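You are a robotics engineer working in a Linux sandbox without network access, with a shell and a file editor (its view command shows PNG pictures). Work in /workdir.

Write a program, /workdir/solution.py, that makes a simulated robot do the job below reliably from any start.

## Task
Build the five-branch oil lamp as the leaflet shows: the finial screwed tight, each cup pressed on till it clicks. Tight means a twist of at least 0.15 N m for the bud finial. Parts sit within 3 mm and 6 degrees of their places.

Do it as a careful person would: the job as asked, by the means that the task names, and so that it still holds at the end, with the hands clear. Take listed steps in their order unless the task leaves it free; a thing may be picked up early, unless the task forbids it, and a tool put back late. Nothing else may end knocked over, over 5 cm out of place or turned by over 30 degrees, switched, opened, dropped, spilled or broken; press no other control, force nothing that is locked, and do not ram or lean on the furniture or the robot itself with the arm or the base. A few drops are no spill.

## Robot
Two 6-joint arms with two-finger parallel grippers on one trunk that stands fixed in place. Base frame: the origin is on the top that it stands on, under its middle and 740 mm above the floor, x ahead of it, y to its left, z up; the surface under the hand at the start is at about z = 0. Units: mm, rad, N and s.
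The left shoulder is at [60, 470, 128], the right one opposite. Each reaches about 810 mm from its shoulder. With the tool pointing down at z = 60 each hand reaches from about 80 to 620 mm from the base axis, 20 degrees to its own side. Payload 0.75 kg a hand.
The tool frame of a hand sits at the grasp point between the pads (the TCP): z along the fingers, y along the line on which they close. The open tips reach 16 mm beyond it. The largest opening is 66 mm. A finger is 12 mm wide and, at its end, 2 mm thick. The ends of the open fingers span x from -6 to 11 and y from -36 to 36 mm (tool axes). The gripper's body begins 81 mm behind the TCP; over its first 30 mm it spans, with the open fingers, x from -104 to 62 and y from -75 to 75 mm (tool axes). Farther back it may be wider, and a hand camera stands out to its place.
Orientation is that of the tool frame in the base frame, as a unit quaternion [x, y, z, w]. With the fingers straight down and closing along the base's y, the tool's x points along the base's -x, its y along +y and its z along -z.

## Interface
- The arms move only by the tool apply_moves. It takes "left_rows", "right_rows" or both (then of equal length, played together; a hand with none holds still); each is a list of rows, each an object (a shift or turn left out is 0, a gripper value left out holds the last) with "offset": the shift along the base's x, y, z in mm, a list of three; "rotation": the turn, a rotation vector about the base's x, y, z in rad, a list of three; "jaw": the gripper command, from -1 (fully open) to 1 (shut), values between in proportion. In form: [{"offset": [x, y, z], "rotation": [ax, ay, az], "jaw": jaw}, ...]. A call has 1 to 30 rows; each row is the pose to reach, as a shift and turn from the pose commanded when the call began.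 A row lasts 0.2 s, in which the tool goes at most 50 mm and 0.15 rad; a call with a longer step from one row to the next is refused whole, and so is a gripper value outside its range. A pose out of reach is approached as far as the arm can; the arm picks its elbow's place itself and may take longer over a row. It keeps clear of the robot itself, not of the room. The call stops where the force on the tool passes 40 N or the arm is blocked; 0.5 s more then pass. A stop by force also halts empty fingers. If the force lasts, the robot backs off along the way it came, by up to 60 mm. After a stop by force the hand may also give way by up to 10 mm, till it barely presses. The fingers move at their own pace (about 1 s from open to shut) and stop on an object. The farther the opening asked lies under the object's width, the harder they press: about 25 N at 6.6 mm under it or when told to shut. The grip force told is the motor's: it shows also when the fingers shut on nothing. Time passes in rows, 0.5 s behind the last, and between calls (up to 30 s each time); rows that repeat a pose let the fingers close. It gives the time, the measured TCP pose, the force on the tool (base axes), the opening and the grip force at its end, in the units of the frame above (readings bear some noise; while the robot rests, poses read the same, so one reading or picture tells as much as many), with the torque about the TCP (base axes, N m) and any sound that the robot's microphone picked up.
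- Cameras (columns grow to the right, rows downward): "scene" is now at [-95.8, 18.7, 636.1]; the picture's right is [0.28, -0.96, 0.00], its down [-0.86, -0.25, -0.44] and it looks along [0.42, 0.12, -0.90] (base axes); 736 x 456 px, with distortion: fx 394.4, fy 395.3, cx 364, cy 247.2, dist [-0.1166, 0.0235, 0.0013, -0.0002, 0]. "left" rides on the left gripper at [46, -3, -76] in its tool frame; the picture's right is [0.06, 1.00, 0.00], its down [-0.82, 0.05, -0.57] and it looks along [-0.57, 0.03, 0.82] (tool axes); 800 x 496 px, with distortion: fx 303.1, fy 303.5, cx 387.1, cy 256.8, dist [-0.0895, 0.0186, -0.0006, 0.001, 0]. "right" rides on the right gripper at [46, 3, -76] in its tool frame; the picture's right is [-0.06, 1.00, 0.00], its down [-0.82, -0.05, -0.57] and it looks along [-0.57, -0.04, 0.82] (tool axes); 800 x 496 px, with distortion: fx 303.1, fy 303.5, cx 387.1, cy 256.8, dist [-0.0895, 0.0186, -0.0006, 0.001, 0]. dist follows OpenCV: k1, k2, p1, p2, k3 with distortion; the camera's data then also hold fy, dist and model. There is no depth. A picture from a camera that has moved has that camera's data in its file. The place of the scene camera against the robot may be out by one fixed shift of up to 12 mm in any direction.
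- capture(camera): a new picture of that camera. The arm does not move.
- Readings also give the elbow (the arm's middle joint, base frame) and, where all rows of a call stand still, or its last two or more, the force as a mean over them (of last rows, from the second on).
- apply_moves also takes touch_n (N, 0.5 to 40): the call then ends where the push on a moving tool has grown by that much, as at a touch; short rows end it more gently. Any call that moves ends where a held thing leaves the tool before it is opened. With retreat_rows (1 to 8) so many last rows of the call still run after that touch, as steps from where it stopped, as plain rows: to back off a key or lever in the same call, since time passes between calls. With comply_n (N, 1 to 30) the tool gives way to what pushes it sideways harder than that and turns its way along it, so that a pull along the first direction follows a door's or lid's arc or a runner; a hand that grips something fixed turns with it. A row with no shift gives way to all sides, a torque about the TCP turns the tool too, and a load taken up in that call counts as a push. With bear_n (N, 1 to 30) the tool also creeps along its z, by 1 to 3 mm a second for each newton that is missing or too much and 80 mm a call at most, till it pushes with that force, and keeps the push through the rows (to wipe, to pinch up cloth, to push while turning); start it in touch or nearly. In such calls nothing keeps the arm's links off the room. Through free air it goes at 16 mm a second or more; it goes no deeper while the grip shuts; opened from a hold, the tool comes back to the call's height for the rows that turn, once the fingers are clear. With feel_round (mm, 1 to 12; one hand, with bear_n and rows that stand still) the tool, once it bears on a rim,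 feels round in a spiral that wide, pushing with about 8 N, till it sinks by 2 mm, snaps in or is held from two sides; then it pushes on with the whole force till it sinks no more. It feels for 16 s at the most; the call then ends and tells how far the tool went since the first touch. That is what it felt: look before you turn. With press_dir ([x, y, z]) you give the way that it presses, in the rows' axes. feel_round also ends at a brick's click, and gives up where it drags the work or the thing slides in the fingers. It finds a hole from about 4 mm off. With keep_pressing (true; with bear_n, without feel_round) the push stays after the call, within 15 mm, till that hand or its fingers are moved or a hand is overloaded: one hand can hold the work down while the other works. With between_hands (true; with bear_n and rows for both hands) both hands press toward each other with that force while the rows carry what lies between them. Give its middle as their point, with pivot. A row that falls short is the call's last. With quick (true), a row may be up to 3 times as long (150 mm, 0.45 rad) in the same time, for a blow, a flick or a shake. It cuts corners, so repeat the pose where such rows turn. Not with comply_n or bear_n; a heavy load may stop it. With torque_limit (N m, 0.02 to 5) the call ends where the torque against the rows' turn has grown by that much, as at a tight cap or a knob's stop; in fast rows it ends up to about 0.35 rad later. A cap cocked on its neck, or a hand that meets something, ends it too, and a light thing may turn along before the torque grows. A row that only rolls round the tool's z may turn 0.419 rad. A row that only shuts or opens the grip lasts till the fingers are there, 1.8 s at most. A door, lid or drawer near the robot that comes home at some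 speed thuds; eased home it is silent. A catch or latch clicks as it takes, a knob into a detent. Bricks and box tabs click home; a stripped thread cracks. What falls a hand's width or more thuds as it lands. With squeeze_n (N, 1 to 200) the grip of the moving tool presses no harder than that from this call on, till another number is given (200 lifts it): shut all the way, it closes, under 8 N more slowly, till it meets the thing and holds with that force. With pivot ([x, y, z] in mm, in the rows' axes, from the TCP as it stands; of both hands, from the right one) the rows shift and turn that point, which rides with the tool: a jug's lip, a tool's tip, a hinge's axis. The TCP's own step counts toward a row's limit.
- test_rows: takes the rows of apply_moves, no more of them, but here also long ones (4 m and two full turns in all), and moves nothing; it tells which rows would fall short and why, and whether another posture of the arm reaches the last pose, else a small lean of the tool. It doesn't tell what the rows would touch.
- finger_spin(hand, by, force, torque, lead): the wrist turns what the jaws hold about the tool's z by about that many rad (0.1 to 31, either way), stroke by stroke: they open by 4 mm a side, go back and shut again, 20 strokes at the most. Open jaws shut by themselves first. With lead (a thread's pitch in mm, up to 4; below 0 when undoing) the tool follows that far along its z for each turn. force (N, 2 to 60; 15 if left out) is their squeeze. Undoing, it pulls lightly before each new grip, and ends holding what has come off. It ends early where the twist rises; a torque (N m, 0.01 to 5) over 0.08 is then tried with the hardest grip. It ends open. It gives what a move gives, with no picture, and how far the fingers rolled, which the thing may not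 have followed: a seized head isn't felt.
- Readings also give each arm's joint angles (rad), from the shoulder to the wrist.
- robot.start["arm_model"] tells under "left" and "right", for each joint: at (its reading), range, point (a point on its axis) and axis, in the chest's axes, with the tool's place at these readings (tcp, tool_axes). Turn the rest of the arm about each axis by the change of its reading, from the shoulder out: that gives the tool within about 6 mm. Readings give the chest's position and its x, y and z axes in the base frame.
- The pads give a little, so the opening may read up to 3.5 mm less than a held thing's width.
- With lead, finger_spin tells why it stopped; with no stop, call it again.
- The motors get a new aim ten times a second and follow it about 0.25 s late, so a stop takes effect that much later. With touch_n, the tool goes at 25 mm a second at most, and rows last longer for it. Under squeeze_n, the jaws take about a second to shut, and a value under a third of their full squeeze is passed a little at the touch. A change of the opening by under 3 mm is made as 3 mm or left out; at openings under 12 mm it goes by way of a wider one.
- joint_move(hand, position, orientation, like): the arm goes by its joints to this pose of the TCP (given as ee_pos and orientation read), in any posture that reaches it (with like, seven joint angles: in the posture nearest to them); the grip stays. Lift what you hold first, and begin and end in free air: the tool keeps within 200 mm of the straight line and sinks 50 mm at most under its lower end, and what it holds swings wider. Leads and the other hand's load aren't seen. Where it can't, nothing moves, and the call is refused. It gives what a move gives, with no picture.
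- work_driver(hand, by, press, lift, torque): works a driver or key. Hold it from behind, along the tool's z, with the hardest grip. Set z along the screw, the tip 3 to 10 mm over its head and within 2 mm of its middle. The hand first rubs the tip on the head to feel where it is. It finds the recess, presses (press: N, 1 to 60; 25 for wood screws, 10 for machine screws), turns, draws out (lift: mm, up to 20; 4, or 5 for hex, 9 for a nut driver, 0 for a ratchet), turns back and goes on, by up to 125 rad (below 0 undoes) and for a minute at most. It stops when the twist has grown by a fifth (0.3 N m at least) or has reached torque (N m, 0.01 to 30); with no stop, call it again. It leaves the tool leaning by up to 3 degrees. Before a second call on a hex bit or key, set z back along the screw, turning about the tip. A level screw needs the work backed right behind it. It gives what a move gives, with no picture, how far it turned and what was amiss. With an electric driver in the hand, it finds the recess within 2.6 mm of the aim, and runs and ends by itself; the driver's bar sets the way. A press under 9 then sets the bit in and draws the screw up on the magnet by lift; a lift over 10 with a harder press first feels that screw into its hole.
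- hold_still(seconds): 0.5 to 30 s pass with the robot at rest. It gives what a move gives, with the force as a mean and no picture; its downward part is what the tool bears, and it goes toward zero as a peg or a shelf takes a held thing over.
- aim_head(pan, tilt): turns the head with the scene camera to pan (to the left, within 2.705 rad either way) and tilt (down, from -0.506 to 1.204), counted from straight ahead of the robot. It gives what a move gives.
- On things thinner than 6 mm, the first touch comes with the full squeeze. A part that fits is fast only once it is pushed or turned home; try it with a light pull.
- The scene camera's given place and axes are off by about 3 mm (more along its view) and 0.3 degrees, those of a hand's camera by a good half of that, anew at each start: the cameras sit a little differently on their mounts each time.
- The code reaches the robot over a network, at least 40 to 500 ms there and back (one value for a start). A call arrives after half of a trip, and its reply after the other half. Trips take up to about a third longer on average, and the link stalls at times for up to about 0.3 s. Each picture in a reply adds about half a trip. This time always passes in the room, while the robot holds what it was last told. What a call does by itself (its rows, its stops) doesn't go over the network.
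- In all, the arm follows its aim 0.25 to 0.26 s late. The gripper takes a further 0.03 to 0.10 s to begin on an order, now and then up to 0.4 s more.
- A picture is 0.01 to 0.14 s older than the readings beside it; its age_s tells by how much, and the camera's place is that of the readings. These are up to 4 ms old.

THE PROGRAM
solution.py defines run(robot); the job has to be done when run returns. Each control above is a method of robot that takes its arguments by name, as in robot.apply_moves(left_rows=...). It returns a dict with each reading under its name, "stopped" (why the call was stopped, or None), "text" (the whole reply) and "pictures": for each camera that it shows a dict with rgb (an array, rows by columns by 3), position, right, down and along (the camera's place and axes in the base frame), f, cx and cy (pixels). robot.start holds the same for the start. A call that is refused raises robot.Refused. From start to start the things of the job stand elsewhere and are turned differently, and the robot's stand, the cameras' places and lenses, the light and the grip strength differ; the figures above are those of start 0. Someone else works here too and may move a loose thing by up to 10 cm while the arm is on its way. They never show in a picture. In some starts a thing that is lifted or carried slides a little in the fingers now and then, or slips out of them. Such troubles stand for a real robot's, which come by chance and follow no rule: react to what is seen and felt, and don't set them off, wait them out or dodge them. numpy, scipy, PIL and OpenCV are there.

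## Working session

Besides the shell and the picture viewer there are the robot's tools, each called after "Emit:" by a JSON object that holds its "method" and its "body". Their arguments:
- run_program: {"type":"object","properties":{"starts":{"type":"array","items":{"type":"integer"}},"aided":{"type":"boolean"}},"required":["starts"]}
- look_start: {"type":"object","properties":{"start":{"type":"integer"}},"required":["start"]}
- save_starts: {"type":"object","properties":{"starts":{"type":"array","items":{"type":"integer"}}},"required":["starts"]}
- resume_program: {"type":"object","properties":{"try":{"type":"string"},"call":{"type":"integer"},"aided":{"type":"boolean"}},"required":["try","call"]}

Start 0 reads:
clock: 0.0
left_ee_pos: [345.7, 79.2, 217.1]
left_orientation: [0.0, 1.0, 0.006, -0.003]
left_wrist_force: [-0.1, 0.5, -0.3]
left_wrist_torque: [-0.04, -0.03, 0.0]
left_opening: 66.1
left_gripper_force: 0.0
left_joint angles: [0.941, 0.48, 0.0, 0.923, 0.0, 1.752, 0.939]
left_elbow: [172.9, 315.9, 367.0]
right_ee_pos: [333.5, -251.9, 243.8]
right_orientation: [-0.002, 1.0, -0.002, -0.003]
right_wrist_force: [0.3, 0.4, 0.1]
right_wrist_torque: [0.02, 0.0, 0.0]
right_opening: 66.1
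right_gripper_force: 0.0
right_joint angles: [0.672, -0.026, 0.0, 1.55, 0.0, 1.625, 0.668]
right_elbow: [100.2, -438.0, 429.9]
chest position: [-0.0, -0.1, 127.8]
chest axes: [[1.0, 0.0004, 0.0], [-0.0004, 1.0, 0.0], [0.0, 0.0, 1.0]]
head pan, tilt: [0.284, 1.121]
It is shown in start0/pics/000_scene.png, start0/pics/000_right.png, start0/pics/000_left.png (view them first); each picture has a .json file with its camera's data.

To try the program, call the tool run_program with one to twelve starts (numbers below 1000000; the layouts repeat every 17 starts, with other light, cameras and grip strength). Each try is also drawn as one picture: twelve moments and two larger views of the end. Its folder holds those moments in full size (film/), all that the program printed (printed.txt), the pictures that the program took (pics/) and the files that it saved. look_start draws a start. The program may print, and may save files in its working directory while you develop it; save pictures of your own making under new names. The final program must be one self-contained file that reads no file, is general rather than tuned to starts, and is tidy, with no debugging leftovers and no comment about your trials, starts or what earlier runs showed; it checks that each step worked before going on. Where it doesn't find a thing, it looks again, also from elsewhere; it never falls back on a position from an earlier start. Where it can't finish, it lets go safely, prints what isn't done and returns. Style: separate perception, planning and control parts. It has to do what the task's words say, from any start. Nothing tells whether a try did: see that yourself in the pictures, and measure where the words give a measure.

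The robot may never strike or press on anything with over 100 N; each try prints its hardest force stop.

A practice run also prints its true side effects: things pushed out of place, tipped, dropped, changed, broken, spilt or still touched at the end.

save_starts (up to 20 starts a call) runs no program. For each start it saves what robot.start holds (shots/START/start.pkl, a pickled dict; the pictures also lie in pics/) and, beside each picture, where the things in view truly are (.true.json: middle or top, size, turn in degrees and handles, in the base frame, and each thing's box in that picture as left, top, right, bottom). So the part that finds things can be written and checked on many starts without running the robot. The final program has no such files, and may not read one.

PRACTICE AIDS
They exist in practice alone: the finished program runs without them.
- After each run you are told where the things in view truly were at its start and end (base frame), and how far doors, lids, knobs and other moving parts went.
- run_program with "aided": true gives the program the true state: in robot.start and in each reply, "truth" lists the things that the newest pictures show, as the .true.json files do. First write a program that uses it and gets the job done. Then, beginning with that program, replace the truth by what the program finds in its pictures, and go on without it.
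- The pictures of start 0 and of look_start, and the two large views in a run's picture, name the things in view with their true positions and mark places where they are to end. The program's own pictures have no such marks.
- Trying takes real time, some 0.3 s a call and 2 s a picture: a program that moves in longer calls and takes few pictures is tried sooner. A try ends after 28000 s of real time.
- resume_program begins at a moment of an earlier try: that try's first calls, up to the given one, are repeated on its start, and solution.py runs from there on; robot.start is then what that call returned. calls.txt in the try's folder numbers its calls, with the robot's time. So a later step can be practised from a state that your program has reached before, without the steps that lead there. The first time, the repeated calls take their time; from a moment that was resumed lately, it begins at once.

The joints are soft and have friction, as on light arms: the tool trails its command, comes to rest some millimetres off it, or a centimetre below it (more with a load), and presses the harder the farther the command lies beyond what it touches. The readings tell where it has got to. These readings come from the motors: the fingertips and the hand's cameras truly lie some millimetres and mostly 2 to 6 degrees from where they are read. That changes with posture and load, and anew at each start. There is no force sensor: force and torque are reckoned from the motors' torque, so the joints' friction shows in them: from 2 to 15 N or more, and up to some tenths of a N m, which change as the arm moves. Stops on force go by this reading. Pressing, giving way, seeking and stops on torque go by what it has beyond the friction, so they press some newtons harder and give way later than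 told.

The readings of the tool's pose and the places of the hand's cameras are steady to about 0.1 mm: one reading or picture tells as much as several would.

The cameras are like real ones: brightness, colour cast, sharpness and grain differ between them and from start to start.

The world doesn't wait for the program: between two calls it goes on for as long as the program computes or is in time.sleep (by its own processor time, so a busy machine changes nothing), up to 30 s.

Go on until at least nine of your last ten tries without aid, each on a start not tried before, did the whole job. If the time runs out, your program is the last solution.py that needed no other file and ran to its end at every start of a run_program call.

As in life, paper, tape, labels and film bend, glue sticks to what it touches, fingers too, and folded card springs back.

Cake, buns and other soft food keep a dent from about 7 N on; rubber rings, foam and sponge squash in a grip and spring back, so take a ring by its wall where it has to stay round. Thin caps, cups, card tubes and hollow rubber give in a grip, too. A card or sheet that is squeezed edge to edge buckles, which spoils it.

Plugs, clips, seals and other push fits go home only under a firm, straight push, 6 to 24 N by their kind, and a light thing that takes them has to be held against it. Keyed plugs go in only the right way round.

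```bash
cd /workdir; ls -laR . | head -50; cat start0/pics/*.json
```

```text
.:
total 16
drwxr-xr-x  4 agent agent 4096 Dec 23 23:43 .
drwxr-xr-x 22 root  root  4096 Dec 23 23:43 ..
drwxr-xr-x  2 agent agent 4096 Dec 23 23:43 pics
drwxr-xr-x  3 agent agent 4096 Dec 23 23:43 start0

./pics:
total 8
drwxr-xr-x 2 agent agent 4096 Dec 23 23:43 .
drwxr-xr-x 4 agent agent 4096 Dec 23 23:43 ..

./start0:
total 12
drwxr-xr-x 3 agent agent 4096 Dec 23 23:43 .
drwxr-xr-x 4 agent agent 4096 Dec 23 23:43 ..
drwxr-xr-x 2 agent agent 4096 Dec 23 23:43 pics

./start0/pics:
total 1456
drwxr-xr-x 2 agent agent   4096 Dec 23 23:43 .
drwxr-xr-x 3 agent agent   4096 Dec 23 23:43 ..
-rw-r--r-- 1 agent agent    271 Jan  1  1970 000_left.json
-rw-r--r-- 1 agent agent 501133 Jan  1  1970 000_left.png
-rw-r--r-- 1 agent agent    276 Jan  1  1970 000_right.json
-rw-r--r-- 1 agent agent 519397 Jan  1  1970 000_right.png
-rw-r--r-- 1 agent agent    273 Jan  1  1970 000_scene.json
-rw-r--r-- 1 agent agent 443391 Jan  1  1970 000_scene.png
{"position": [299.3, 76.1, 293.4], "right": [-0.0606, 0.9981, 0.0126], "down": [0.821, 0.0426, 0.5693], "along": [0.5676, 0.0449, -0.8221], "f": 303.1, "cx": 387.1, "cy": 256.8, "fy": 303.5, "dist": [-0.0895, 0.0186, -0.0006, 0.001, 0], "model": "radial", "age_s": 0.024}{"position": [287.9, -248.9, 320.1], "right": [0.0564, 0.9984, -0.0039], "down": [0.8204, -0.0441, 0.5701], "along": [0.5691, -0.0353, -0.8216], "f": 303.1, "cx": 387.1, "cy": 256.8, "fy": 303.5, "dist": [-0.0895, 0.0186, -0.0006, 0.001, 0], "model": "radial", "age_s": 0.045}{"position": [-95.8, 18.7, 636.1], "right": [0.2812, -0.9597, 0.0], "down": [-0.8639, -0.2531, -0.4355], "along": [0.4179, 0.1224, -0.9002], "f": 394.4, "cx": 364.0, "cy": 247.2, "fy": 395.3, "dist": [-0.1166, 0.0235, 0.0013,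 -0.0002, 0], "model": "radial", "age_s": 0.024}
```

View /workdir/start0/pics/000_scene.png

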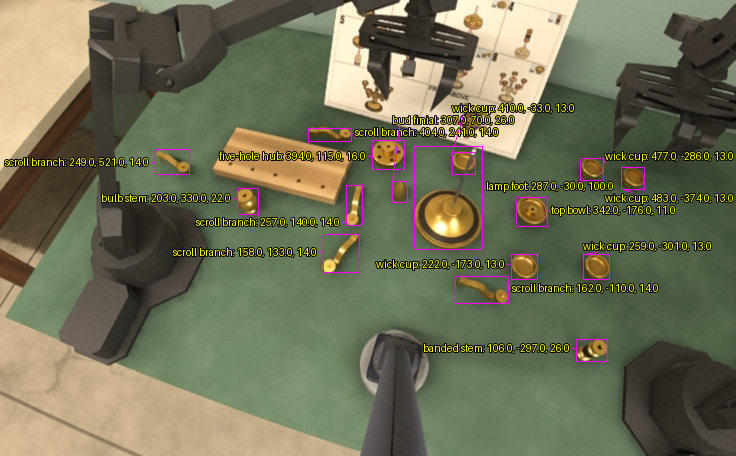

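View /workdir/start0/pics/000_right.png

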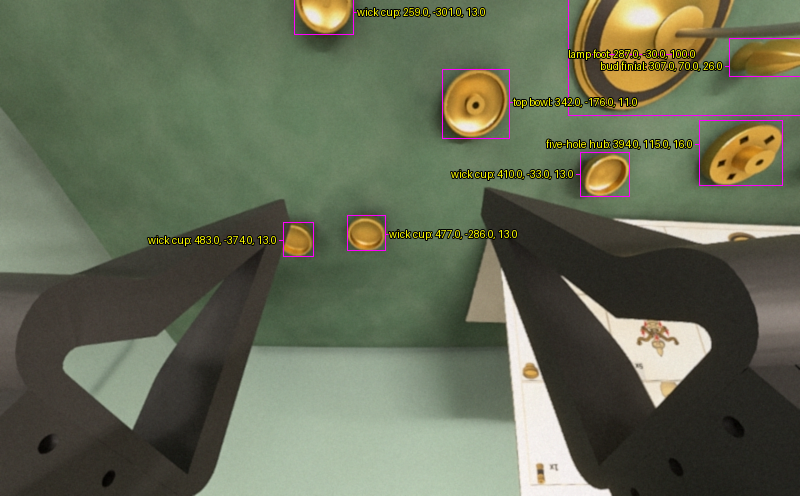

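View /workdir/start0/pics/000_left.png

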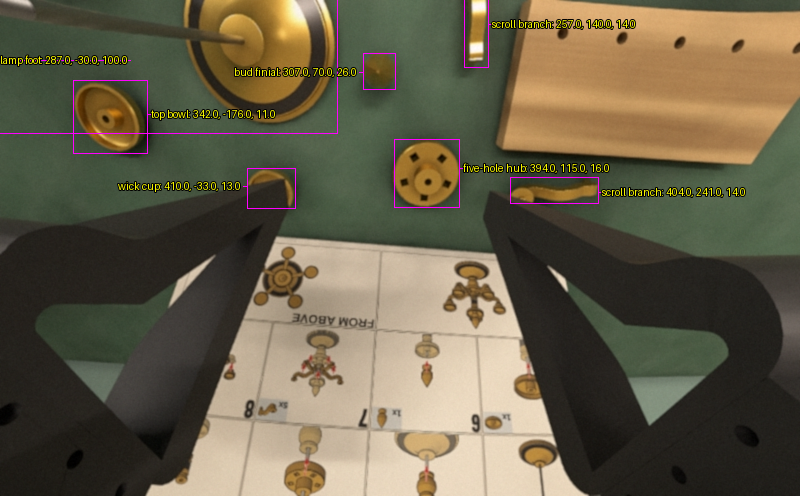

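Emit:
{"method": "save_starts", "body": {"starts": [0,1,2,3,4,5,6,7,8,9,10,11,12,13,14,15,16]}}

```text
shots/0: start.pkl, pics/000_scene.true.json, pics/000_right.true.json, pics/000_left.true.json
shots/1: start.pkl, pics/000_scene.true.json, pics/000_right.true.json, pics/000_left.true.json
shots/2: start.pkl, pics/000_scene.true.json, pics/000_right.true.json, pics/000_left.true.json
shots/3: start.pkl, pics/000_scene.true.json, pics/000_right.true.json, pics/000_left.true.json
shots/4: start.pkl, pics/000_scene.true.json, pics/000_right.true.json, pics/000_left.true.json
shots/5: start.pkl, pics/000_scene.true.json, pics/000_right.true.json, pics/000_left.true.json
shots/6: start.pkl, pics/000_scene.true.json, pics/000_right.true.json, pics/000_left.true.json
shots/7: start.pkl, pics/000_scene.true.json, pics/000_right.true.json, pics/000_left.true.json
shots/8: start.pkl, pics/000_scene.true.json, pics/000_right.true.json, pics/000_left.true.json
shots/9: start.pkl, pics/000_scene.true.json, pics/000_right.true.json, pics/000_left.true.json
shots/10: start.pkl, pics/000_scene.true.json, pics/000_right.true.json, pics/000_left.true.json
shots/11: start.pkl, pics/000_scene.true.json, pics/000_right.true.json, pics/000_left.true.json
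shots/12: start.pkl, pics/000_scene.true.json, pics/000_right.true.json, pics/000_left.true.json
shots/13: start.pkl, pics/000_scene.true.json, pics/000_right.true.json, pics/000_left.true.json
shots/14: start.pkl, pics/000_scene.true.json, pics/000_right.true.json, pics/000_left.true.json
shots/15: start.pkl, pics/000_scene.true.json, pics/000_right.true.json, pics/000_left.true.json
shots/16: start.pkl, pics/000_scene.true.json, pics/000_right.true.json, pics/000_left.true.json
```

```bash
cd /workdir; nproc; free -g; python3 -V; python3 -c "import cv2, scipy, numpy; print(cv2.__version__, scipy.__version__, numpy.__version__)"; pip list 2>/dev/null
```

```text
2
               total        used        free      shared  buff/cache   available
Mem:               3           0           3           0           0           3
Swap:              0           0           0
Python 3.13.15
4.12.0 1.16.1 2.3.5
```

```bash
cd /workdir; mkdir -p tmp; python3 -c "
import pickle,numpy as np,cv2
ims=[pickle.load(open(f'shots/{i}/start.pkl','rb'))['pictures']['scene']['rgb'] for i in range(17)]
print([i.shape for i in ims])
ims=[cv2.resize(i,(736,456)) for i in ims]
ims.append(ims[0]*0)
for k in range(3):
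    g=np.vstack([np.hstack(ims[6*k+2*r:6*k+2*r+2]) for r in range(3)])
    cv2.imwrite(f'tmp/g{k}.png',g[...,::-1])
"
```

```text
[(456, 736, 3), (456, 736, 3), (456, 736, 3), (456, 736, 3), (456, 736, 3), (456, 736, 3), (456, 736, 3), (456, 736, 3), (456, 736, 3), (456, 736, 3), (456, 736, 3), (456, 736, 3), (456, 736, 3), (456, 736, 3), (456, 736, 3), (456, 736, 3), (456, 736, 3)]
```

View /workdir/tmp/g0.png

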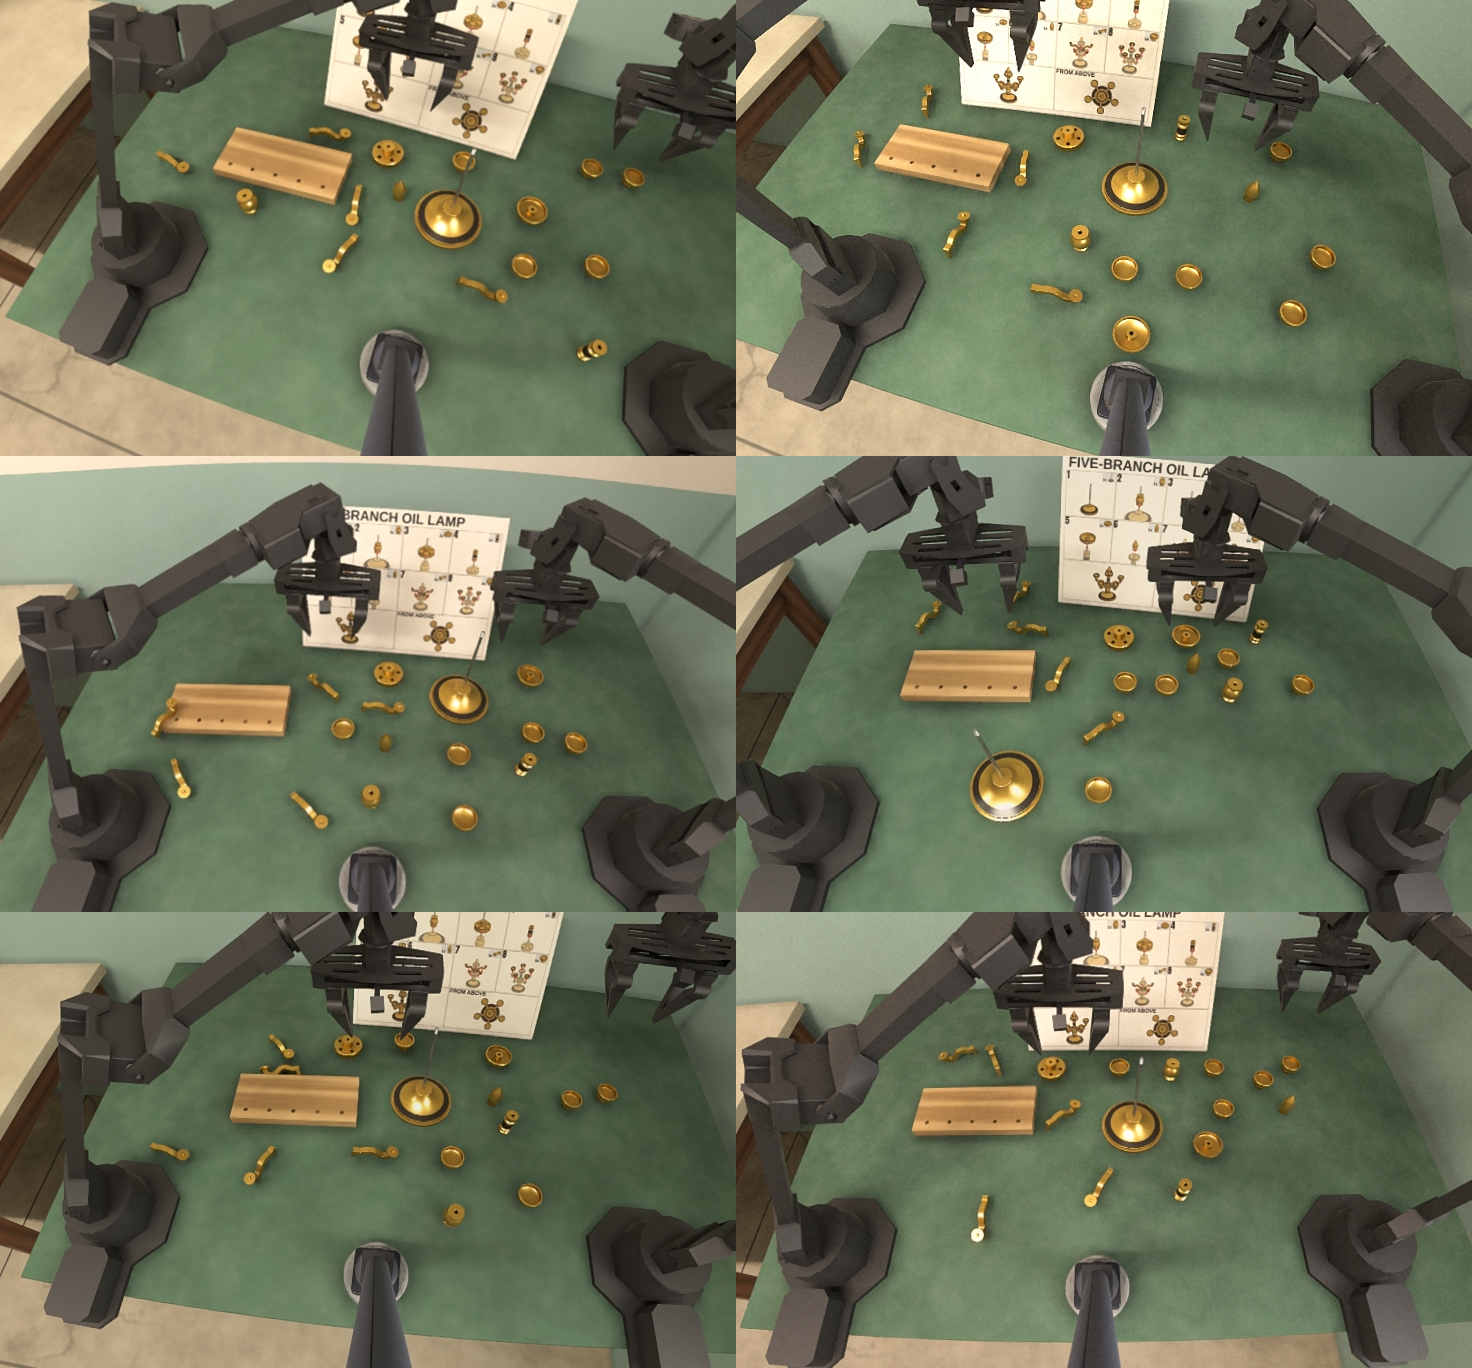

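View /workdir/tmp/g1.png

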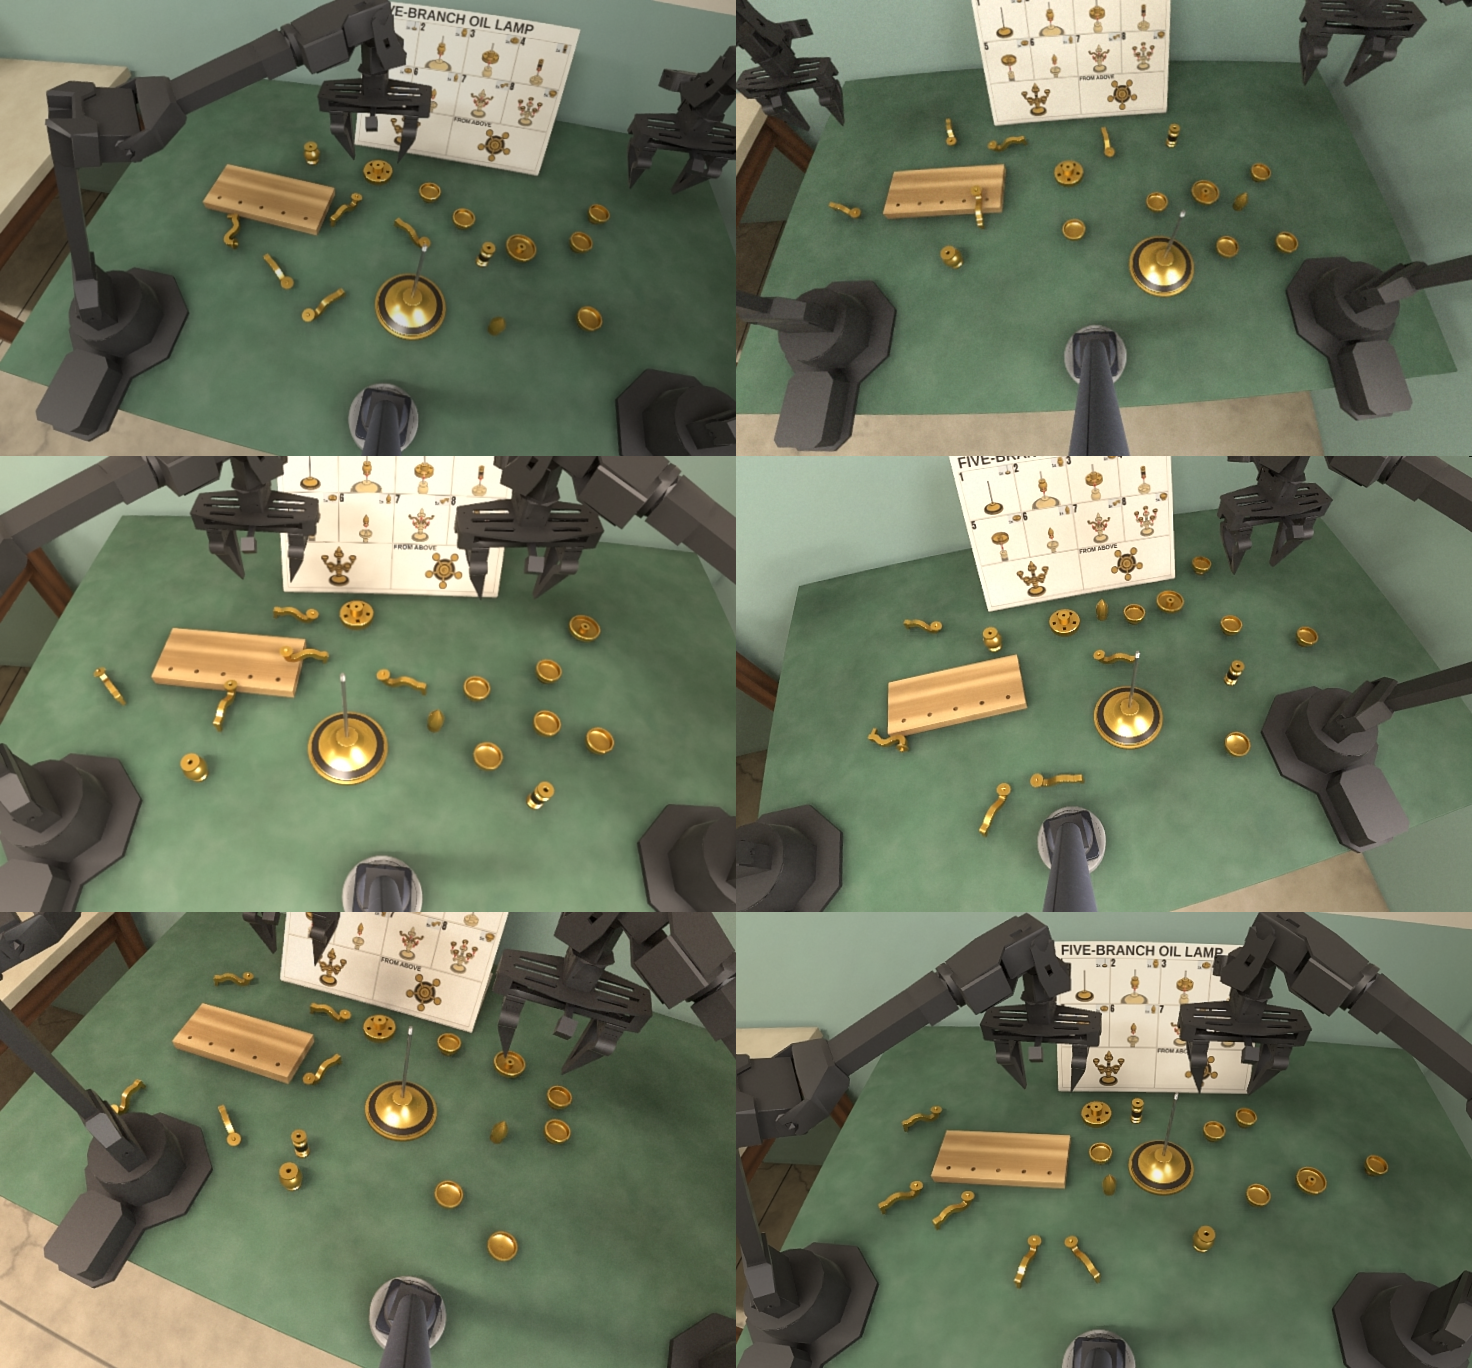

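View /workdir/tmp/g2.png

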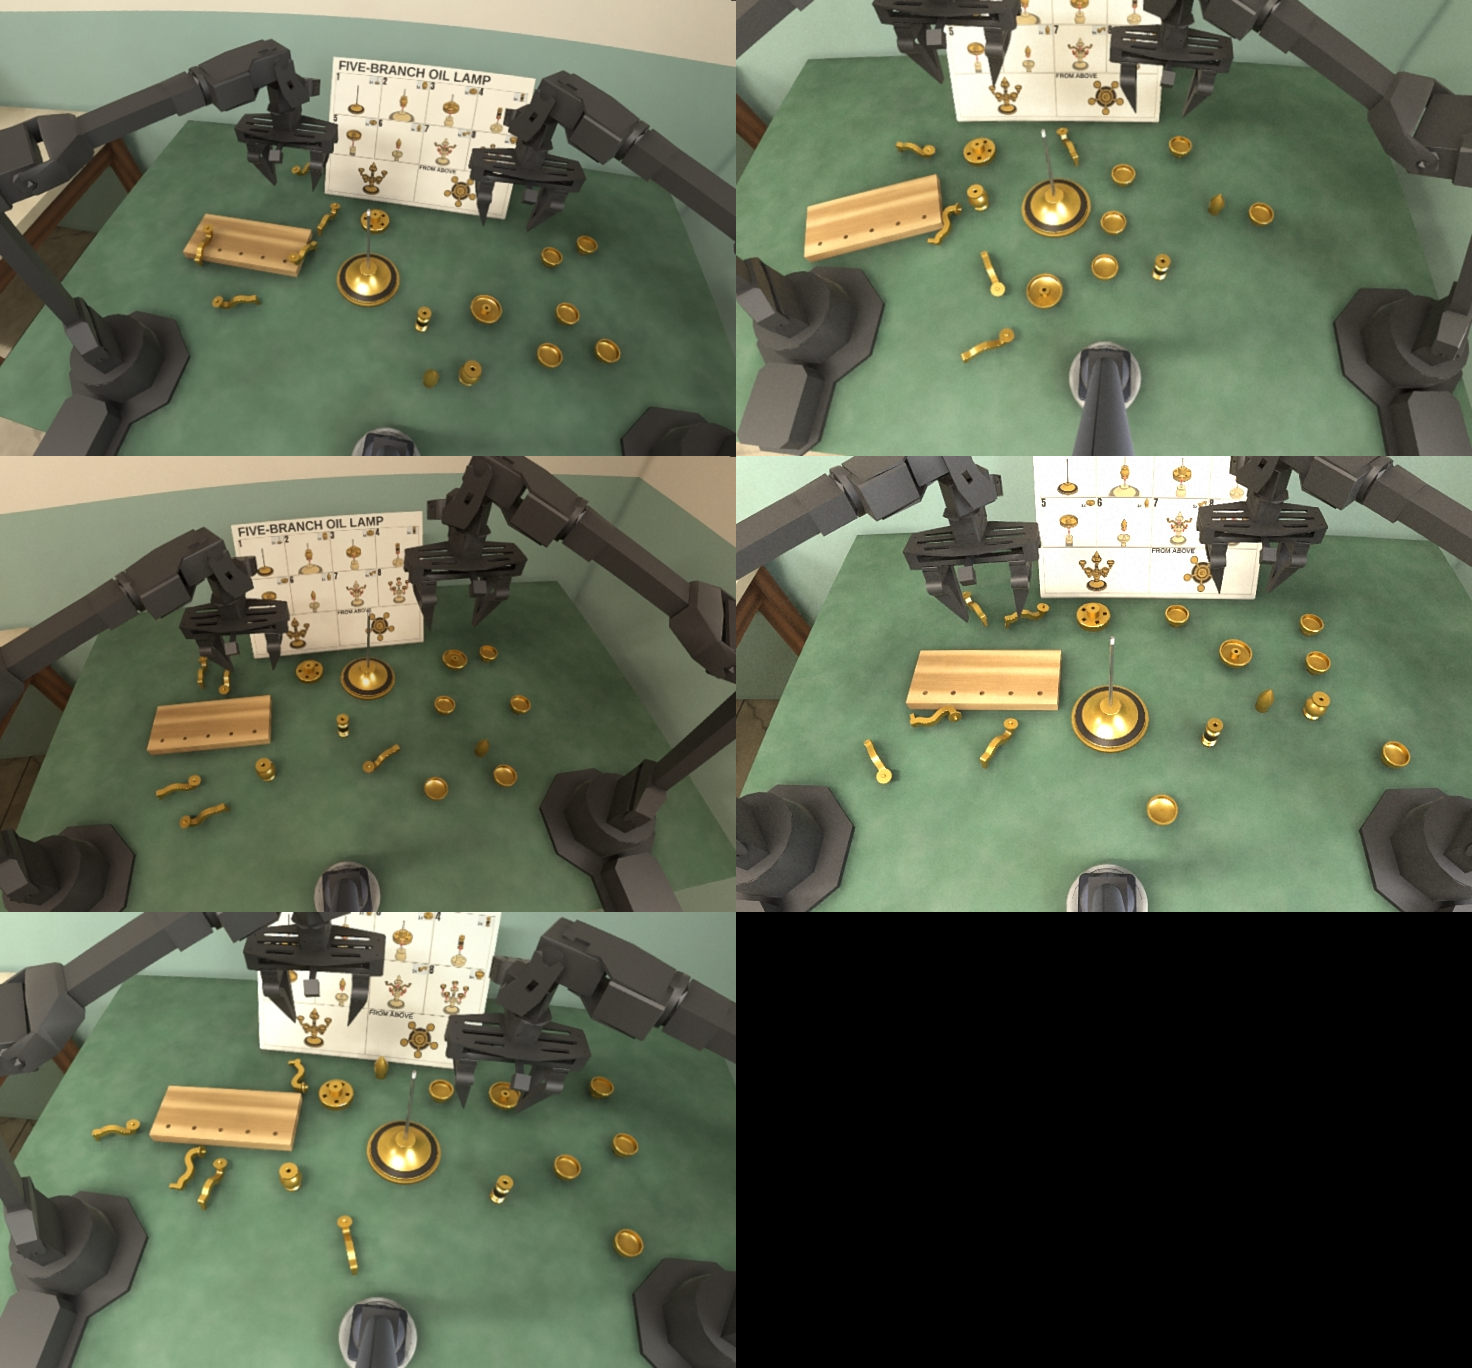

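```bash
cd /workdir; python3 -c "
import json,collections,pickle
D=collections.defaultdict(list)
for i in range(17):
    seen=[]
    for c in ['scene','left','right']:
        for t in json.load(open(f'shots/{i}/pics/000_{c}.true.json'))['things']:
            k=(t['name'],tuple(t.get('centre',[])))
            if k in seen: continue
            seen.append(k); D[t['name']].append((i,t))
for n,l in D.items():
    print(n,len(l))
    for i,t in l: print('  ',i,t['centre'],t['size'],t['yaw'],t['tilt'],{k:v for k,v in t.items() if k not in ('name','centre','size','yaw','tilt','box','foot_top_z')} or '')
for i in range(17):
    s=pickle.load(open(f'shots/{i}/start.pkl','rb'))
    p=s['pictures']
    print(i,s['left_ee_pos'],s['right_ee_pos'],p['scene']['position'],s['head pan, tilt'],p['scene']['f'],p['left']['f'],p['right']['f'],s['arm_model']['left']['point'][0],s['chest position'])
" | tr -d ' ' | sed 's/\.0,/,/g; s/\.0\]/]/g' | awk '{printf "%s | ", $0} END {print ""}' | fold -w 4000
```

```text
lampfoot17 | 0[287,-30,100][124,124,200]-93.00 | 1[381,67,100][124,124,200]107.00 | 2[370,-168,100][124,124,200]97.00 | 3[140,153,100][124,124,200]51.00 | 4[361,-62,100][124,124,200]-95.00 | 5[322,-73,100][124,124,200]-76.00 | 6[200,-12,100][124,124,200]55.00 | 7[167,-135,100][124,124,200]-12.00 | 8[220,68,100][124,124,200]-107.00 | 9[192,-145,100][124,124,200]110.00 | 10[325,122,100][124,124,200]118.00 | 11[363,-99,100][124,124,200]-89.00 | 12[327,90,100][124,124,200]-91.00 | 13[302,100,100][124,124,200]-91.00 | 14[451,-90,100][124,124,200]-172.00 | 15[290,-5,100][124,124,200]-173.00 | 16[307,-11,100][124,124,200]-175.00 | bulbstem17 | 0[203,330,22][36,36,44]-90.00 | 1[238,132,22][36,36,44]162.00 | 2[138,8,22][36,36,44]-50.00 | 3[323,-250,22][36,36,44]-78.00 | 4[112,-123,22][36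,36,44]110.00 | 5[456,-164,22][36,36,44]178.00 | 6[503,254,22][36,36,44]129.00 | 7[196,264,22][36,36,44]-23.00 | 8[154,292,22][36,36,44]-125.00 | 9[411,71,22][36,36,44]-51.00 | 10[130,236,22][36,36,44]-41.00 | 11[207,-163,22][36,36,44]105.00 | 12[164,-114,22][36,36,44]95.00 | 13[303,239,22][36,36,44]9.00 | 14[235,133,22][36,36,44]148.00 | 15[302,-341,22][36,36,44]-53.00 | 16[224,163,22][36,36,44]-81.00 | five-holehub17 | 0[394,115,16][62,62,31]-73.00 | 1[467,222,16][62,62,31]-94.00 | 2[421,-17,16][62,62,31]-85.00 | 3[460,-39,16][62,62,31]-71.00 | 4[486,103,16][62,62,31]-79.00 | 5[472,101,16][62,62,31]-108.00 | 6[491,103,16][62,62,31]-92.00 | 7[390,40,16][62,62,31]-106.00 | 8[489,81,16][62,62,31]-96.00 | 9[429,-77,16][62,62,31]-120.00 | 10[486,223,16][62,62,31]-87.00 | 11[483,32,16][62,62,31]-93.00 | 12[475,103,16][62,62,31]-121.00 | 13[421,262,16][62,62,31]-96.00 | 14[481,43,16][62,62,31]-124.00 | 15[505,25,16][62,62,31]-86.00 | 16[409,120,16][62,62,31]-96.00 | bandedstem17 | 0[106,-297,26][23,23,52]-85.00 | 1[536,2,26][23,23,52]-10.00 | 2[211,-273,26][23,23,52]-158.00 | 3[468,-331,26][23,23,52]-176.00 | 4[310,-231,26][23,23,52]-178.00 | 5[169,-155,26][23,23,52]40.00 | 6[317,-132,26][23,23,52]-136.00 | 7[471,-198,26][23,23,52]-25.00 | 8[155,-218,26][23,23,52]86.00 | 9[218,-358,26][23,23,52]8.00 | 10[187,245,26][23,23,52]-98.00 | 11[480,-50,26][23,23,52]-28.00 | 12[246,-25,26][23,23,52]-159.00 | 13[178,-83,26][23,23,52]-5.00 | 14[313,-21,26][23,23,52]-1.00 | 15[250,-161,26][23,23,52]-98.00 | 16[240,-167,26][23,23,52]-34.00 | topbowl17 | 0[342,-176,11][57,57,22]-34.00 | 1[97,13,11][57,57,22]170.00 | 2[431,-329,11][57,57,22]-152.00 | 3[460,-178,11][57,57,22]164.00 | 4[489,-229,11][57,57,22]4.00 | 5[269,-218,11][57,57,22]158.00 | 6[353,-202,11][57,57,22]13.00 | 7[321,-246,11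][57,57,22]30.00 | 8[493,-345,11][57,57,22]160.00 | 9[424,-304,11][57,57,22]-123.00 | 10[487,-32,11][57,57,22]-141.00 | 11[337,-380,11][57,57,22]114.00 | 12[294,-139,11][57,57,22]-160.00 | 13[134,101,11][57,57,22]-111.00 | 14[472,-300,11][57,57,22]156.00 | 15[413,-225,11][57,57,22]-149.00 | 16[439,-184,11][57,57,22]-150.00 | scrollbranch85 | 0[257,140,14][82,22,46]-173.015 | 0[404,241,14][82,22,46]-80.015 | 0[162,-110,14][82,22,46]-97.015 | 0[249,521,14][82,22,46]-104.015 | 0[158,133,14][82,22,46]159.015 | 1[501,561,14][82,22,46]21.015 | 1[199,348,14][82,22,46]-1.015 | 1[340,640,14][82,22,46]27.015 | 1[364,282,14][82,22,46]-169.015 | 1[134,145,14][82,22,46]-88.015 | 2[111,115,14][82,22,46]-129.015 | 2[152,360,14][82,22,46]-146.015 | 2[373,119,14][82,22,46]51.015 | 2[329,-7,14][82,22,46]-92.015 | 2[271,426,27][82,22,46]-25.05 | 3[579,185,14][82,22,46]-24.015 | 3[476,152,14][82,22,46]80.015 | 3[244,-9,14][82,22,46]-52.015 | 3[359,78,14][82,22,46]157.015 | 3[516,378,14][82,22,46]-21.015 | 4[186,412,14][82,22,46]-101.015 | 4[176,226,14][82,22,46]157.015 | 4[402,240,8][82,22,46]117.083 | 4[465,251,14][82,22,46]-132.015 | 4[224,22,14][82,22,46]-88.015 | 5[500,235,14][82,22,46]23.015 | 5[181,-6,14][82,22,46]148.015 | 5[122,206,14][82,22,46]176.015 | 5[519,324,14][82,22,46]108.015 | 5[343,70,14][82,22,46]-49.015 | 6[374,145,14][82,22,46]-28.015 | 6[164,133,14][82,22,46]141.015 | 6[280,355,8][82,
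22,46]-176.083 | 6[343,8,14][82,22,46]-124.015 | 6[209,234,14][82,22,46]-129.015 | 7[323,525,14][82,22,46]-111.015 | 7[303,221,27][82,22,46]7.06 | 7[525,318,14][82,22,46]-165.015 | 7[479,178,14][82,22,46]102.015 | 7[467,-48,14][82,22,46]-172.015 | 8[291,491,14][82,22,46]50.015 | 8[271,274,16][82,22,46]-5.011 | 8[475,194,14][82,22,46]-94.015 | 8[340,-10,14][82,22,46]76.015 | 8[372,159,27][82,22,46]106.06 | 9[249,283,8][82,22,46]-105.083 | 9[80,109,14][82,22,46]-36.015 | 9[492,213,14][82,22,46]-114.015 | 9[103,2,14][82,22,46]79.015 | 9[311,-154,14][82,22,46]69.015 | 10[162,585,14][82,22,46]176.015 | 10[346,279,14][82,22,46]157.015 | 10[505,561,14][82,22,46]-67.015 | 10[180,378,14][82,22,46]-132.015 | 10[484,327,14][82,22,46]-90.015 | 11[241,270,14][82,22,46]-40.015 | 11[157,125,14][82,22,46]-14.015 | 11[166,35,14][82,22,46]39.015 | 11[260,376,14][82,22,46]-49.015 | 11[449,395,14][82,22,46]-55.015 | 12[458,205,14][82,22,46]-14.015 | 12[327,437,28][82,22,46]0.04 | 12[219,324,14][82,22,46]108.015 | 12[613,296,14][82,22,46]129.015 | 12[345,226,27][82,22,46]160.06 | 13[41,179,14][82,22,46]-59.015 | 13[161,192,14][82,22,46]-152.015 | 13[419,392,14][82,22,46]-101.015 | 13[437,88,14][82,22,46]26.015 | 13[256,294,8][82,22,46]-4.083 | 14[475,232,14][82,22,46]176.015 | 14[159,244,14][82,22,46]108.015 | 14[236,-90,14][82,22,46]120.015 | 14[510,295,14][82,22,46]3.015 | 14[219,301,14][82,22,46]-74.015 | 15[238,167,14][82,22,46]-29.015 | 15[502,149,14][82,22,46]-67.015 | 15[523,251,14][82,22,46]37.015 | 15[287,279,8][82,22,46]-65.083 | 15[202,352,14][82,22,46]-144.015 | 16[282,494,14][82,22,46]-69.015 | 16[230,341,8][82,22,46]2.083 | 16[203,288,14][82,22,46]-9.015 | 16[129,56,14][82,22,46]19.015 | 16[445,198,8][82,22,46]-175.083 | budfinial17 | 0[307,70,26][26,26,52]-68.00 | 1[416,-149,26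][26,26,52]75.00 | 2[247,-14,26][26,26,52]106.00 | 3[386,-184,26][26,26,52]-125.00 | 4[374,-212,26][26,26,52]43.00 | 5[364,-407,26][26,26,52]-53.00 | 6[186,-161,26][26,26,52]12.00 | 7[293,-316,26][26,26,52]-178.00 | 8[270,-66,26][26,26,52]48.00 | 9[432,-157,26][26,26,52]58.00 | 10[333,-48,26][26,26,52]-109.00 | 11[306,-2,26][26,26,52]-123.00 | 12[146,-51,26][26,26,52]-35.00 | 13[309,-187,26][26,26,52]-166.00 | 14[233,-290,26][26,26,52]-107.00 | 15[313,-258,26][26,26,52]19.00 | 16[472,44,26][26,26,52]172.00 | wickcup85 | 0[410,-33,13][43,43,26]110.00 | 0[477,-286,13][43,43,26]50.00 | 0[483,-374,13][43,43,26]-47.00 | 0[259,-301,13][43,43,26]100.00 | 0[222,-173,13][43,43,26]32.00 | 1[190,-231,13][43,43,26]37.00 | 1[307,-280,13][43,43,26]29.00 | 1[532,-200,13][43,43,26]89.00 | 1[213,-58,13][43,43,26]-29.00 | 1[201,47,13][43,43,26]86.00 | 2[271,68,13][43,43,26]-105.00 | 2[109,-152,13][43,43,26]-131.00 | 2[264,-387,13][43,43,26]-127.00 | 2[229,-151,13][43,43,26]22.00 | 2[283,-303,13][43,43,26]73.00 | 3[338,-49,13][43,43,26]134.00 | 3[127,-1,13][43,43,26]-153.00 | 3[401,-256,13][43,43,26]6.00 | 3[333,-126,13][43,43,26]-80.00 | 3[340,-395,13][43,43,26]-68.00 | 4[386,-374,13][43,43,26]-101.00 | 4[415,-459,13][43,43,26]131.00 | 4[163,-261,13][43,43,26]-41.00 | 4[504,-20,13][43,43,26]-161.00 | 4[225,-122,13][43,43,26]35.00 | 5[433,-368,13][43,43,26]-38.00 | 5[480,-446,13][43,43,26]115.00 | 5[465,-261,13][43,43,26]142.00 | 5[352,-262,13][43,43,26]55.00 | 5[464,-50,13][43,43,26]68.00 | 6[395,-87,13][43,43,26]165.00 | 6[389,-320,13][43,43,26]-147.00 | 6[448,-14,13][43,43,26]81.00 | 6[229,-322,13][43,43,26]139.00 | 6[470,-365,13][43,43,26]-177.00 | 7[243,30,13][43,43,26]-131.00 | 7[366,-380,13][43,43,26]3.00 | 7[298,-139,13][43,43,26]83.00 | 7[194,-387,13][43,43,26]58.00 | 7[191,-264,13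][43,43,26]-91.00 | 8[335,-133,13][43,43,26]135.00 | 8[214,-145,13][43,43,26]-100.00 | 8[279,-244,13][43,43,26]-13.00 | 8[255,-327,13][43,43,26]-35.00 | 8[383,-260,13][43,43,26]113.00 | 9[512,-412,13][43,43,26]25.00 | 9[86,-307,13][43,43,26]84.00 | 9[406,-219,13][43,43,26]-115.00 | 9[331,-404,13][43,43,26]64.00 | 9[268,-549,13][43,43,26]-173.00 | 10[193,-1,13][43,43,26]-121.00 | 10[370,-139,13
][43,43,26]14.00 | 10[143,-97,13][43,43,26]156.00 | 10[487,85,13][43,43,26]116.00 | 10[443,-131,13][43,43,26]25.00 | 11[374,18,13][43,43,26]3.00 | 11[297,-269,13][43,43,26]152.00 | 11[442,-205,13][43,43,26]-170.00 | 11[377,-524,13][43,43,26]96.00 | 11[483,-276,13][43,43,26]146.00 | 12[440,-273,13][43,43,26]123.00 | 12[220,-250,13][43,43,26]-175.00 | 12[488,-354,13][43,43,26]-147.00 | 12[310,-291,13][43,43,26]-95.00 | 12[246,-357,13][43,43,26]-167.00 | 13[439,-128,13][43,43,26]25.00 | 13[292,-265,13][43,43,26]-176.00 | 13[365,-20,13][43,43,26]122.00 | 13[177,7,13][43,43,26]-28.00 | 13[261,-4,13][43,43,26]-91.00 | 14[324,-407,13][43,43,26]-54.00 | 14[160,-178,13][43,43,26]-112.00 | 14[342,-240,13][43,43,26]141.00 | 14[479,-386,13][43,43,26]150.00 | 14[168,-315,13][43,43,26]23.00 | 15[214,-451,13][43,43,26]45.00 | 15[392,-368,13][43,43,26]-103.00 | 15[129,-77,13][43,43,26]-132.00 | 15[481,-379,13][43,43,26]-33.00 | 15[498,-129,13][43,43,26]-3.00 | 16[298,-280,13][43,43,26]-143.00 | 16[431,-68,13][43,43,26]-16.00 | 16[355,-389,13][43,43,26]168.00 | 16[482,-368,13][43,43,26]68.00 | 16[174,-363,13][43,43,26]96.00 | 0[345.7,79.2,217.1][333.5,-251.9,243.8][-95.818.7636.1][0.284,1.121]394.4303.1303.1[60,470,-48][-0,-0.1,127.8] | 1[325.6,263.4,297.7][347.8,-68.2,217.6][-90.817.6640.][0.25,1.063]414.4303.1303.1[60,470,-48][0,-0,128.1] | 2[344.2,81.7,217.2][351,-227.8,219.4][-82.54.2646.3][0.054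,0.979]371.2303.1303.1[60,470,-48][-0,-0.1,128] | 3[315.1,162.2,248.8][326.4,-137.5,219.2][-85.60.9643.][0.012,1.023]391.0303.1303.1[60,470,-48][-0,-0.1,128] | 4[288.6,37.6,266.4][336.6,-320.9,300.1][-92.37.1637.][0.106,1.107]373.1303.1303.1[60,470,-48][-0.1,0,128.2] | 5[287.1,45.5,268.3][418.8,-356.3,240.2][-90.3-1.638.4][-0.014,1.086]364.1303.1303.1[60,470,-48][0,-0.1,128.1] | 6[344.6,81.9,217.7][377.2,-344.1,219.8][-86.615.9643.7][0.213,1.014]391.2303.1303.1[60,470,-48][0,-0,128.3] | 7[395.7,470.2,204.1][332,-362.7,304.1][-93.1-3.7636.1][-0.054,1.121]352.9303.1303.1[60,470,-48][0,0,127.8] | 8[372.6,191.1,219.2][330.3,-127.9,255.7][-86.16.8642.7][0.093,1.026]446.8303.1303.1[60,470,-48][-0.2,-0.2,128] | 9[396.3,470.7,242.8][281,-348.6,247.2][-91.6-17.5639.3][-0.25,1.075]387.4303.1303.1[60,470,-48][0.1,-0.1,128] | 10[371.1,314.7,243.5][287.5,-40.2,260.1][-94.725.7638.9][0.375,1.079]441.3303.1303.1[60,470,-48][0.1,0.1,128] | 11[342.8,89.7,237.8][321.4,-149.8,269.2][-80.64.2648.4][0.052,0.953]407.7303.1303.1[60,470,-48][0.1,0.1,127.9] | 12[356.6,219.2,219][335.6,-114.3,218.3][-79.516.4651.6][0.202,0.913]386.1303.1303.1[60,470,-48][-0.1,0.1,128] | 13[304,183,299.3][347.7,-66.9,216.3][-91.42.8637.6][0.042,1.098]413.7303.1303.1[60,470,-48][0.1,0.2,128.1] | 14[332.3,122.5,218.3][301.1,-187.3,302.3][-80.5-9.7649.][-0.12,0.944]359.2303.1303.1[60,470,-48][-0,-0,128] | 15[323.8,143.9,219.7][376.5,-183,218.3][-8.45e+015.00e-016.44e+02][0.007,1.009]455.3303.1303.1[60,470,-48][-0,0.1,127.9] | 16[333.1,121.8,269.2][265.8,-115,218.9][-86.49.642.6][0.122,1.026]447.3303.1303.1[60,470,-48][-0,-0,128.1] | 
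```

```bash
cd /workdir; cat > solution.py <<'E'
import numpy as np, time, os, sys
from scipy.spatial.transform import Rotation as Rot
DOWN=np.diag([-1.,1,-1])
def run(robot):
    print(os.getcwd(), sys.version, os.cpu_count(), os.listdir('.'))
    s=robot.start
    cmd={h:[np.array(s[h+'_ee_pos'],float),DOWN.copy()] for h in ('left','right')}
    def move(h,p,R,jaw=None,show=False):
        p0,R0=cmd[h]; d=np.array(p,float)-p0; w=Rot.from_matrix(R@R0.T).as_rotvec()
        n=int(max(np.linalg.norm(d)/30,np.linalg.norm(w)/0.12))+1
        rows=[dict(offset=list(d*(i+1)/n),rotation=list(w*(i+1)/n)) for i in range(n)]
        if jaw is not None: rows[0]['jaw']=jaw
        t=time.time()
        r=robot.apply_moves(**{h+'_rows':rows}); cmd[h]=[np.array(p,float),R]
        print('move',h,p,r[h+'_ee_pos'],r['stopped'],list(r['pictures']),round(time.time()-t,2))
        if show: print(r['text']); print(r.keys())
        return r
    def cap(c):
        t=time.time(); r=robot.capture(camera=c); print('cap',c,round(time.time()-t,2)); return r
    move('left',[330,350,330],DOWN,show=True)
    move('right',[330,-350,330],DOWN)
    r=robot.aim_head(pan=0,tilt=0.85); print(r['text'])
    r=cap('scene'); print(r['text'],r.keys()); print(r.get('truth')[:3])
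    R=Rot.from_rotvec([0,-0.6,0]).as_matrix()@DOWN
    for p in ([480,-60,300],[530,-120,290],[530,0,290],[530,100,290],[480,100,170],[480,0,170],[480,-100,170]):
        move('right',p,R); cap('right')
    cap('scene')
E
```

```text
(no output)
```

Emit:
{"method": "run_program", "body": {"starts": [6], "aided": true}}

```text
start 6: the program ran to its end; ended at 23 s after 19 calls; force stops 0; side effects: none; picture: runs/002_start6/film.png
truly, at the start (base frame, mm): lamp foot middle [200.0, -12.0, 100.0], turned 55.0 degrees; bulb stem middle [503.0, 254.0, 22.0], turned 129.0 degrees; five-hole hub middle [491.0, 103.0, 16.0], turned -92.0 degrees; banded stem middle [317.0, -132.0, 26.0], turned -136.0 degrees; top bowl middle [353.0, -202.0, 11.0], turned 13.0 degrees; scroll branch middle [374.0, 145.0, 14.0], turned -28.0 degrees; scroll branch middle [164.0, 133.0, 14.0], turned 141.0 degrees; scroll branch middle [280.0, 355.0, 8.0], turned -176.0 degrees; scroll branch middle [343.0, 8.0, 14.0], turned -124.0 degrees; scroll branch middle [209.0, 234.0, 14.0], turned -129.0 degrees; bud finial middle [186.0, -161.0, 26.0], turned 12.0 degrees; wick cup middle [395.0, -87.0, 13.0], turned 165.0 degrees; wick cup middle [389.0, -320.0, 13.0], turned -147.0 degrees; wick cup middle [448.0, -14.0, 13.0], turned 81.0 degrees; wick cup middle [229.0, -322.0, 13.0], turned 139.0 degrees; wick cup middle [470.0, -365.0, 13.0], turned -177.0 degrees
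truly, at the end (base frame, mm): lamp foot middle [200.0, -12.0, 100.0], turned 55.0 degrees; bulb stem middle [503.0, 254.0, 22.0], turned 129.0 degrees; five-hole hub middle [491.0, 103.0, 16.0], turned -92.0 degrees; banded stem middle [317.0, -132.0, 26.0], turned -136.0 degrees; top bowl middle [353.0, -202.0, 11.0], turned 13.0 degrees; scroll branch middle [374.0, 145.0, 14.0], turned -28.0 degrees; scroll branch middle [164.0, 133.0, 14.0], turned 141.0 degrees; scroll branch middle [280.0, 355.0, 8.0], turned -176.0 degrees; scroll branch middle [343.0, 8.0, 14.0], turned -124.0 degrees; scroll branch middle [209.0, 234.0, 14.0], turned -129.0 degrees; bud finial middle [186.0, -161.0, 26.0], turned 12.0 degrees; wick cup middle [395.0, -87.0, 13.0], turned 165.0 degrees; wick cup middle [389.0, -320.0, 13.0], turned -147.0 degrees; wick cup middle [448.0, -14.0, 13.0], turned 81.0 degrees; wick cup middle [229.0, -322.0, 13.0], turned 139.0 degrees; wick cup middle [470.0, -365.0, 13.0], turned -177.0 degrees
out the tool's z of: [3.316, -2.618]
chest position: [0.0, -0.0, 128.3]
chest axes: [[1.0, 0.0, 0.0], [0.0, 1.0, 0.0], [0.0, 0.0, 1.0]]
head pan, tilt: [0.213, 1.014]
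dict_keys(['stopped', 'text', 'clock', 'left_ee_pos', 'left_orientation', 'left_wrist_force', 'left_wrist_torque', 'left_opening', 'left_gripper_force', 'left_joint angles', 'left_elbow', 'right_ee_pos', 'right_orientation', 'right_wrist_force', 'right_wrist_torque', 'right_opening', 'right_gripper_force', 'right_joint angles', 'right_elbow', "left joints allow a turn about the tool's z of", 'chest position', 'chest axes', 'head pan, tilt', 'truth', 'pictures'])
move right [330, -350, 330] [335.1, -346.3, 323.1] None [] 1.03
clock: 6.0
left_ee_pos: [333.9, 346.7, 329.8]
left_orientation: [-0.001, 1.0, 0.0, -0.01]
left_wrist_force: [1.9, -1.1, -3.7]
left_wrist_torque: [-0.02, -0.24, 0.05]
left_opening: 66.1
left_gripper_force: 0.0
left_joint angles: [0.417, -0.129, 0.0, 1.374, 0.009, 1.918, 0.421]
left_elbow: [79.1, 461.9, 433.1]
right_ee_pos: [334.5, -346.6, 324.3]
right_orientation: [-0.003, 1.0, -0.006, -0.013]
right_wrist_force: [0.7, -0.4, -4.2]
right_wrist_torque: [0.18, -0.2, 0.05]
right_opening: 66.1
right_gripper_force: 0.1
right_joint angles: [0.422, -0.127, 0.0, 1.391, 0.0, 1.908, 0.417]
right_elbow: [78.9, -461.1, 433.1]
chest position: [0.0, -0.0, 128.3]
chest axes: [[1.0, 0.0, 0.0], [0.0, 1.0, 0.0], [0.0, 0.0, 1.0]]
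head pan, tilt: [-0.002, 0.852]
cap scene 1.71
taken dict_keys(['stopped', 'text', 'taken', 'truth', 'pictures'])
[{'name': 'lamp foot', 'centre': [200.0, -12.0, 100.0], 'size': [124.0, 124.0, 200.0], 'yaw': 55.0, 'tilt': 0, 'foot_top_z': [0.0, 200.0]}, {'name': 'bulb stem', 'centre': [503.0, 254.0, 22.0], 'size': [36.0, 36.0, 44.0], 'yaw': 129.0, 'tilt': 0, 'foot_top_z': [0.0, 44.0]}, {'name': 'five-hole hub', 'centre': [491.0, 103.0, 16.0], 'size': [62.0, 62.0, 31.0], 'yaw': -92.0, 'tilt': 0, 'foot_top_z': [0.0, 31.0]}]
move right [480, -60, 300] [472.5, -75.7, 296.9] None [] 1.75
cap right 1.26
move right [530, -120, 290] [527.3, -130.7, 271.0] None [] 1.39
cap right 1.67
move right [530, 0, 290] [523.7, -110.5, 288.1] None [] 0.95
cap right 1.2
move right [530, 100, 290] [523.2, -109.2, 288.0] None [] 0.75
cap right 1.19
move right [480, 100, 170] [473.5, -109.3, 149.4] None [] 1.4
cap right 1.65
move right [480, 0, 170] [472.3, -207.8, 158.9] None [] 0.99
cap right 1.26
move right [480, -100, 170] [470.6, -308.4, 162.4] None [] 1.39
cap right 1.34
cap scene 1.26
```

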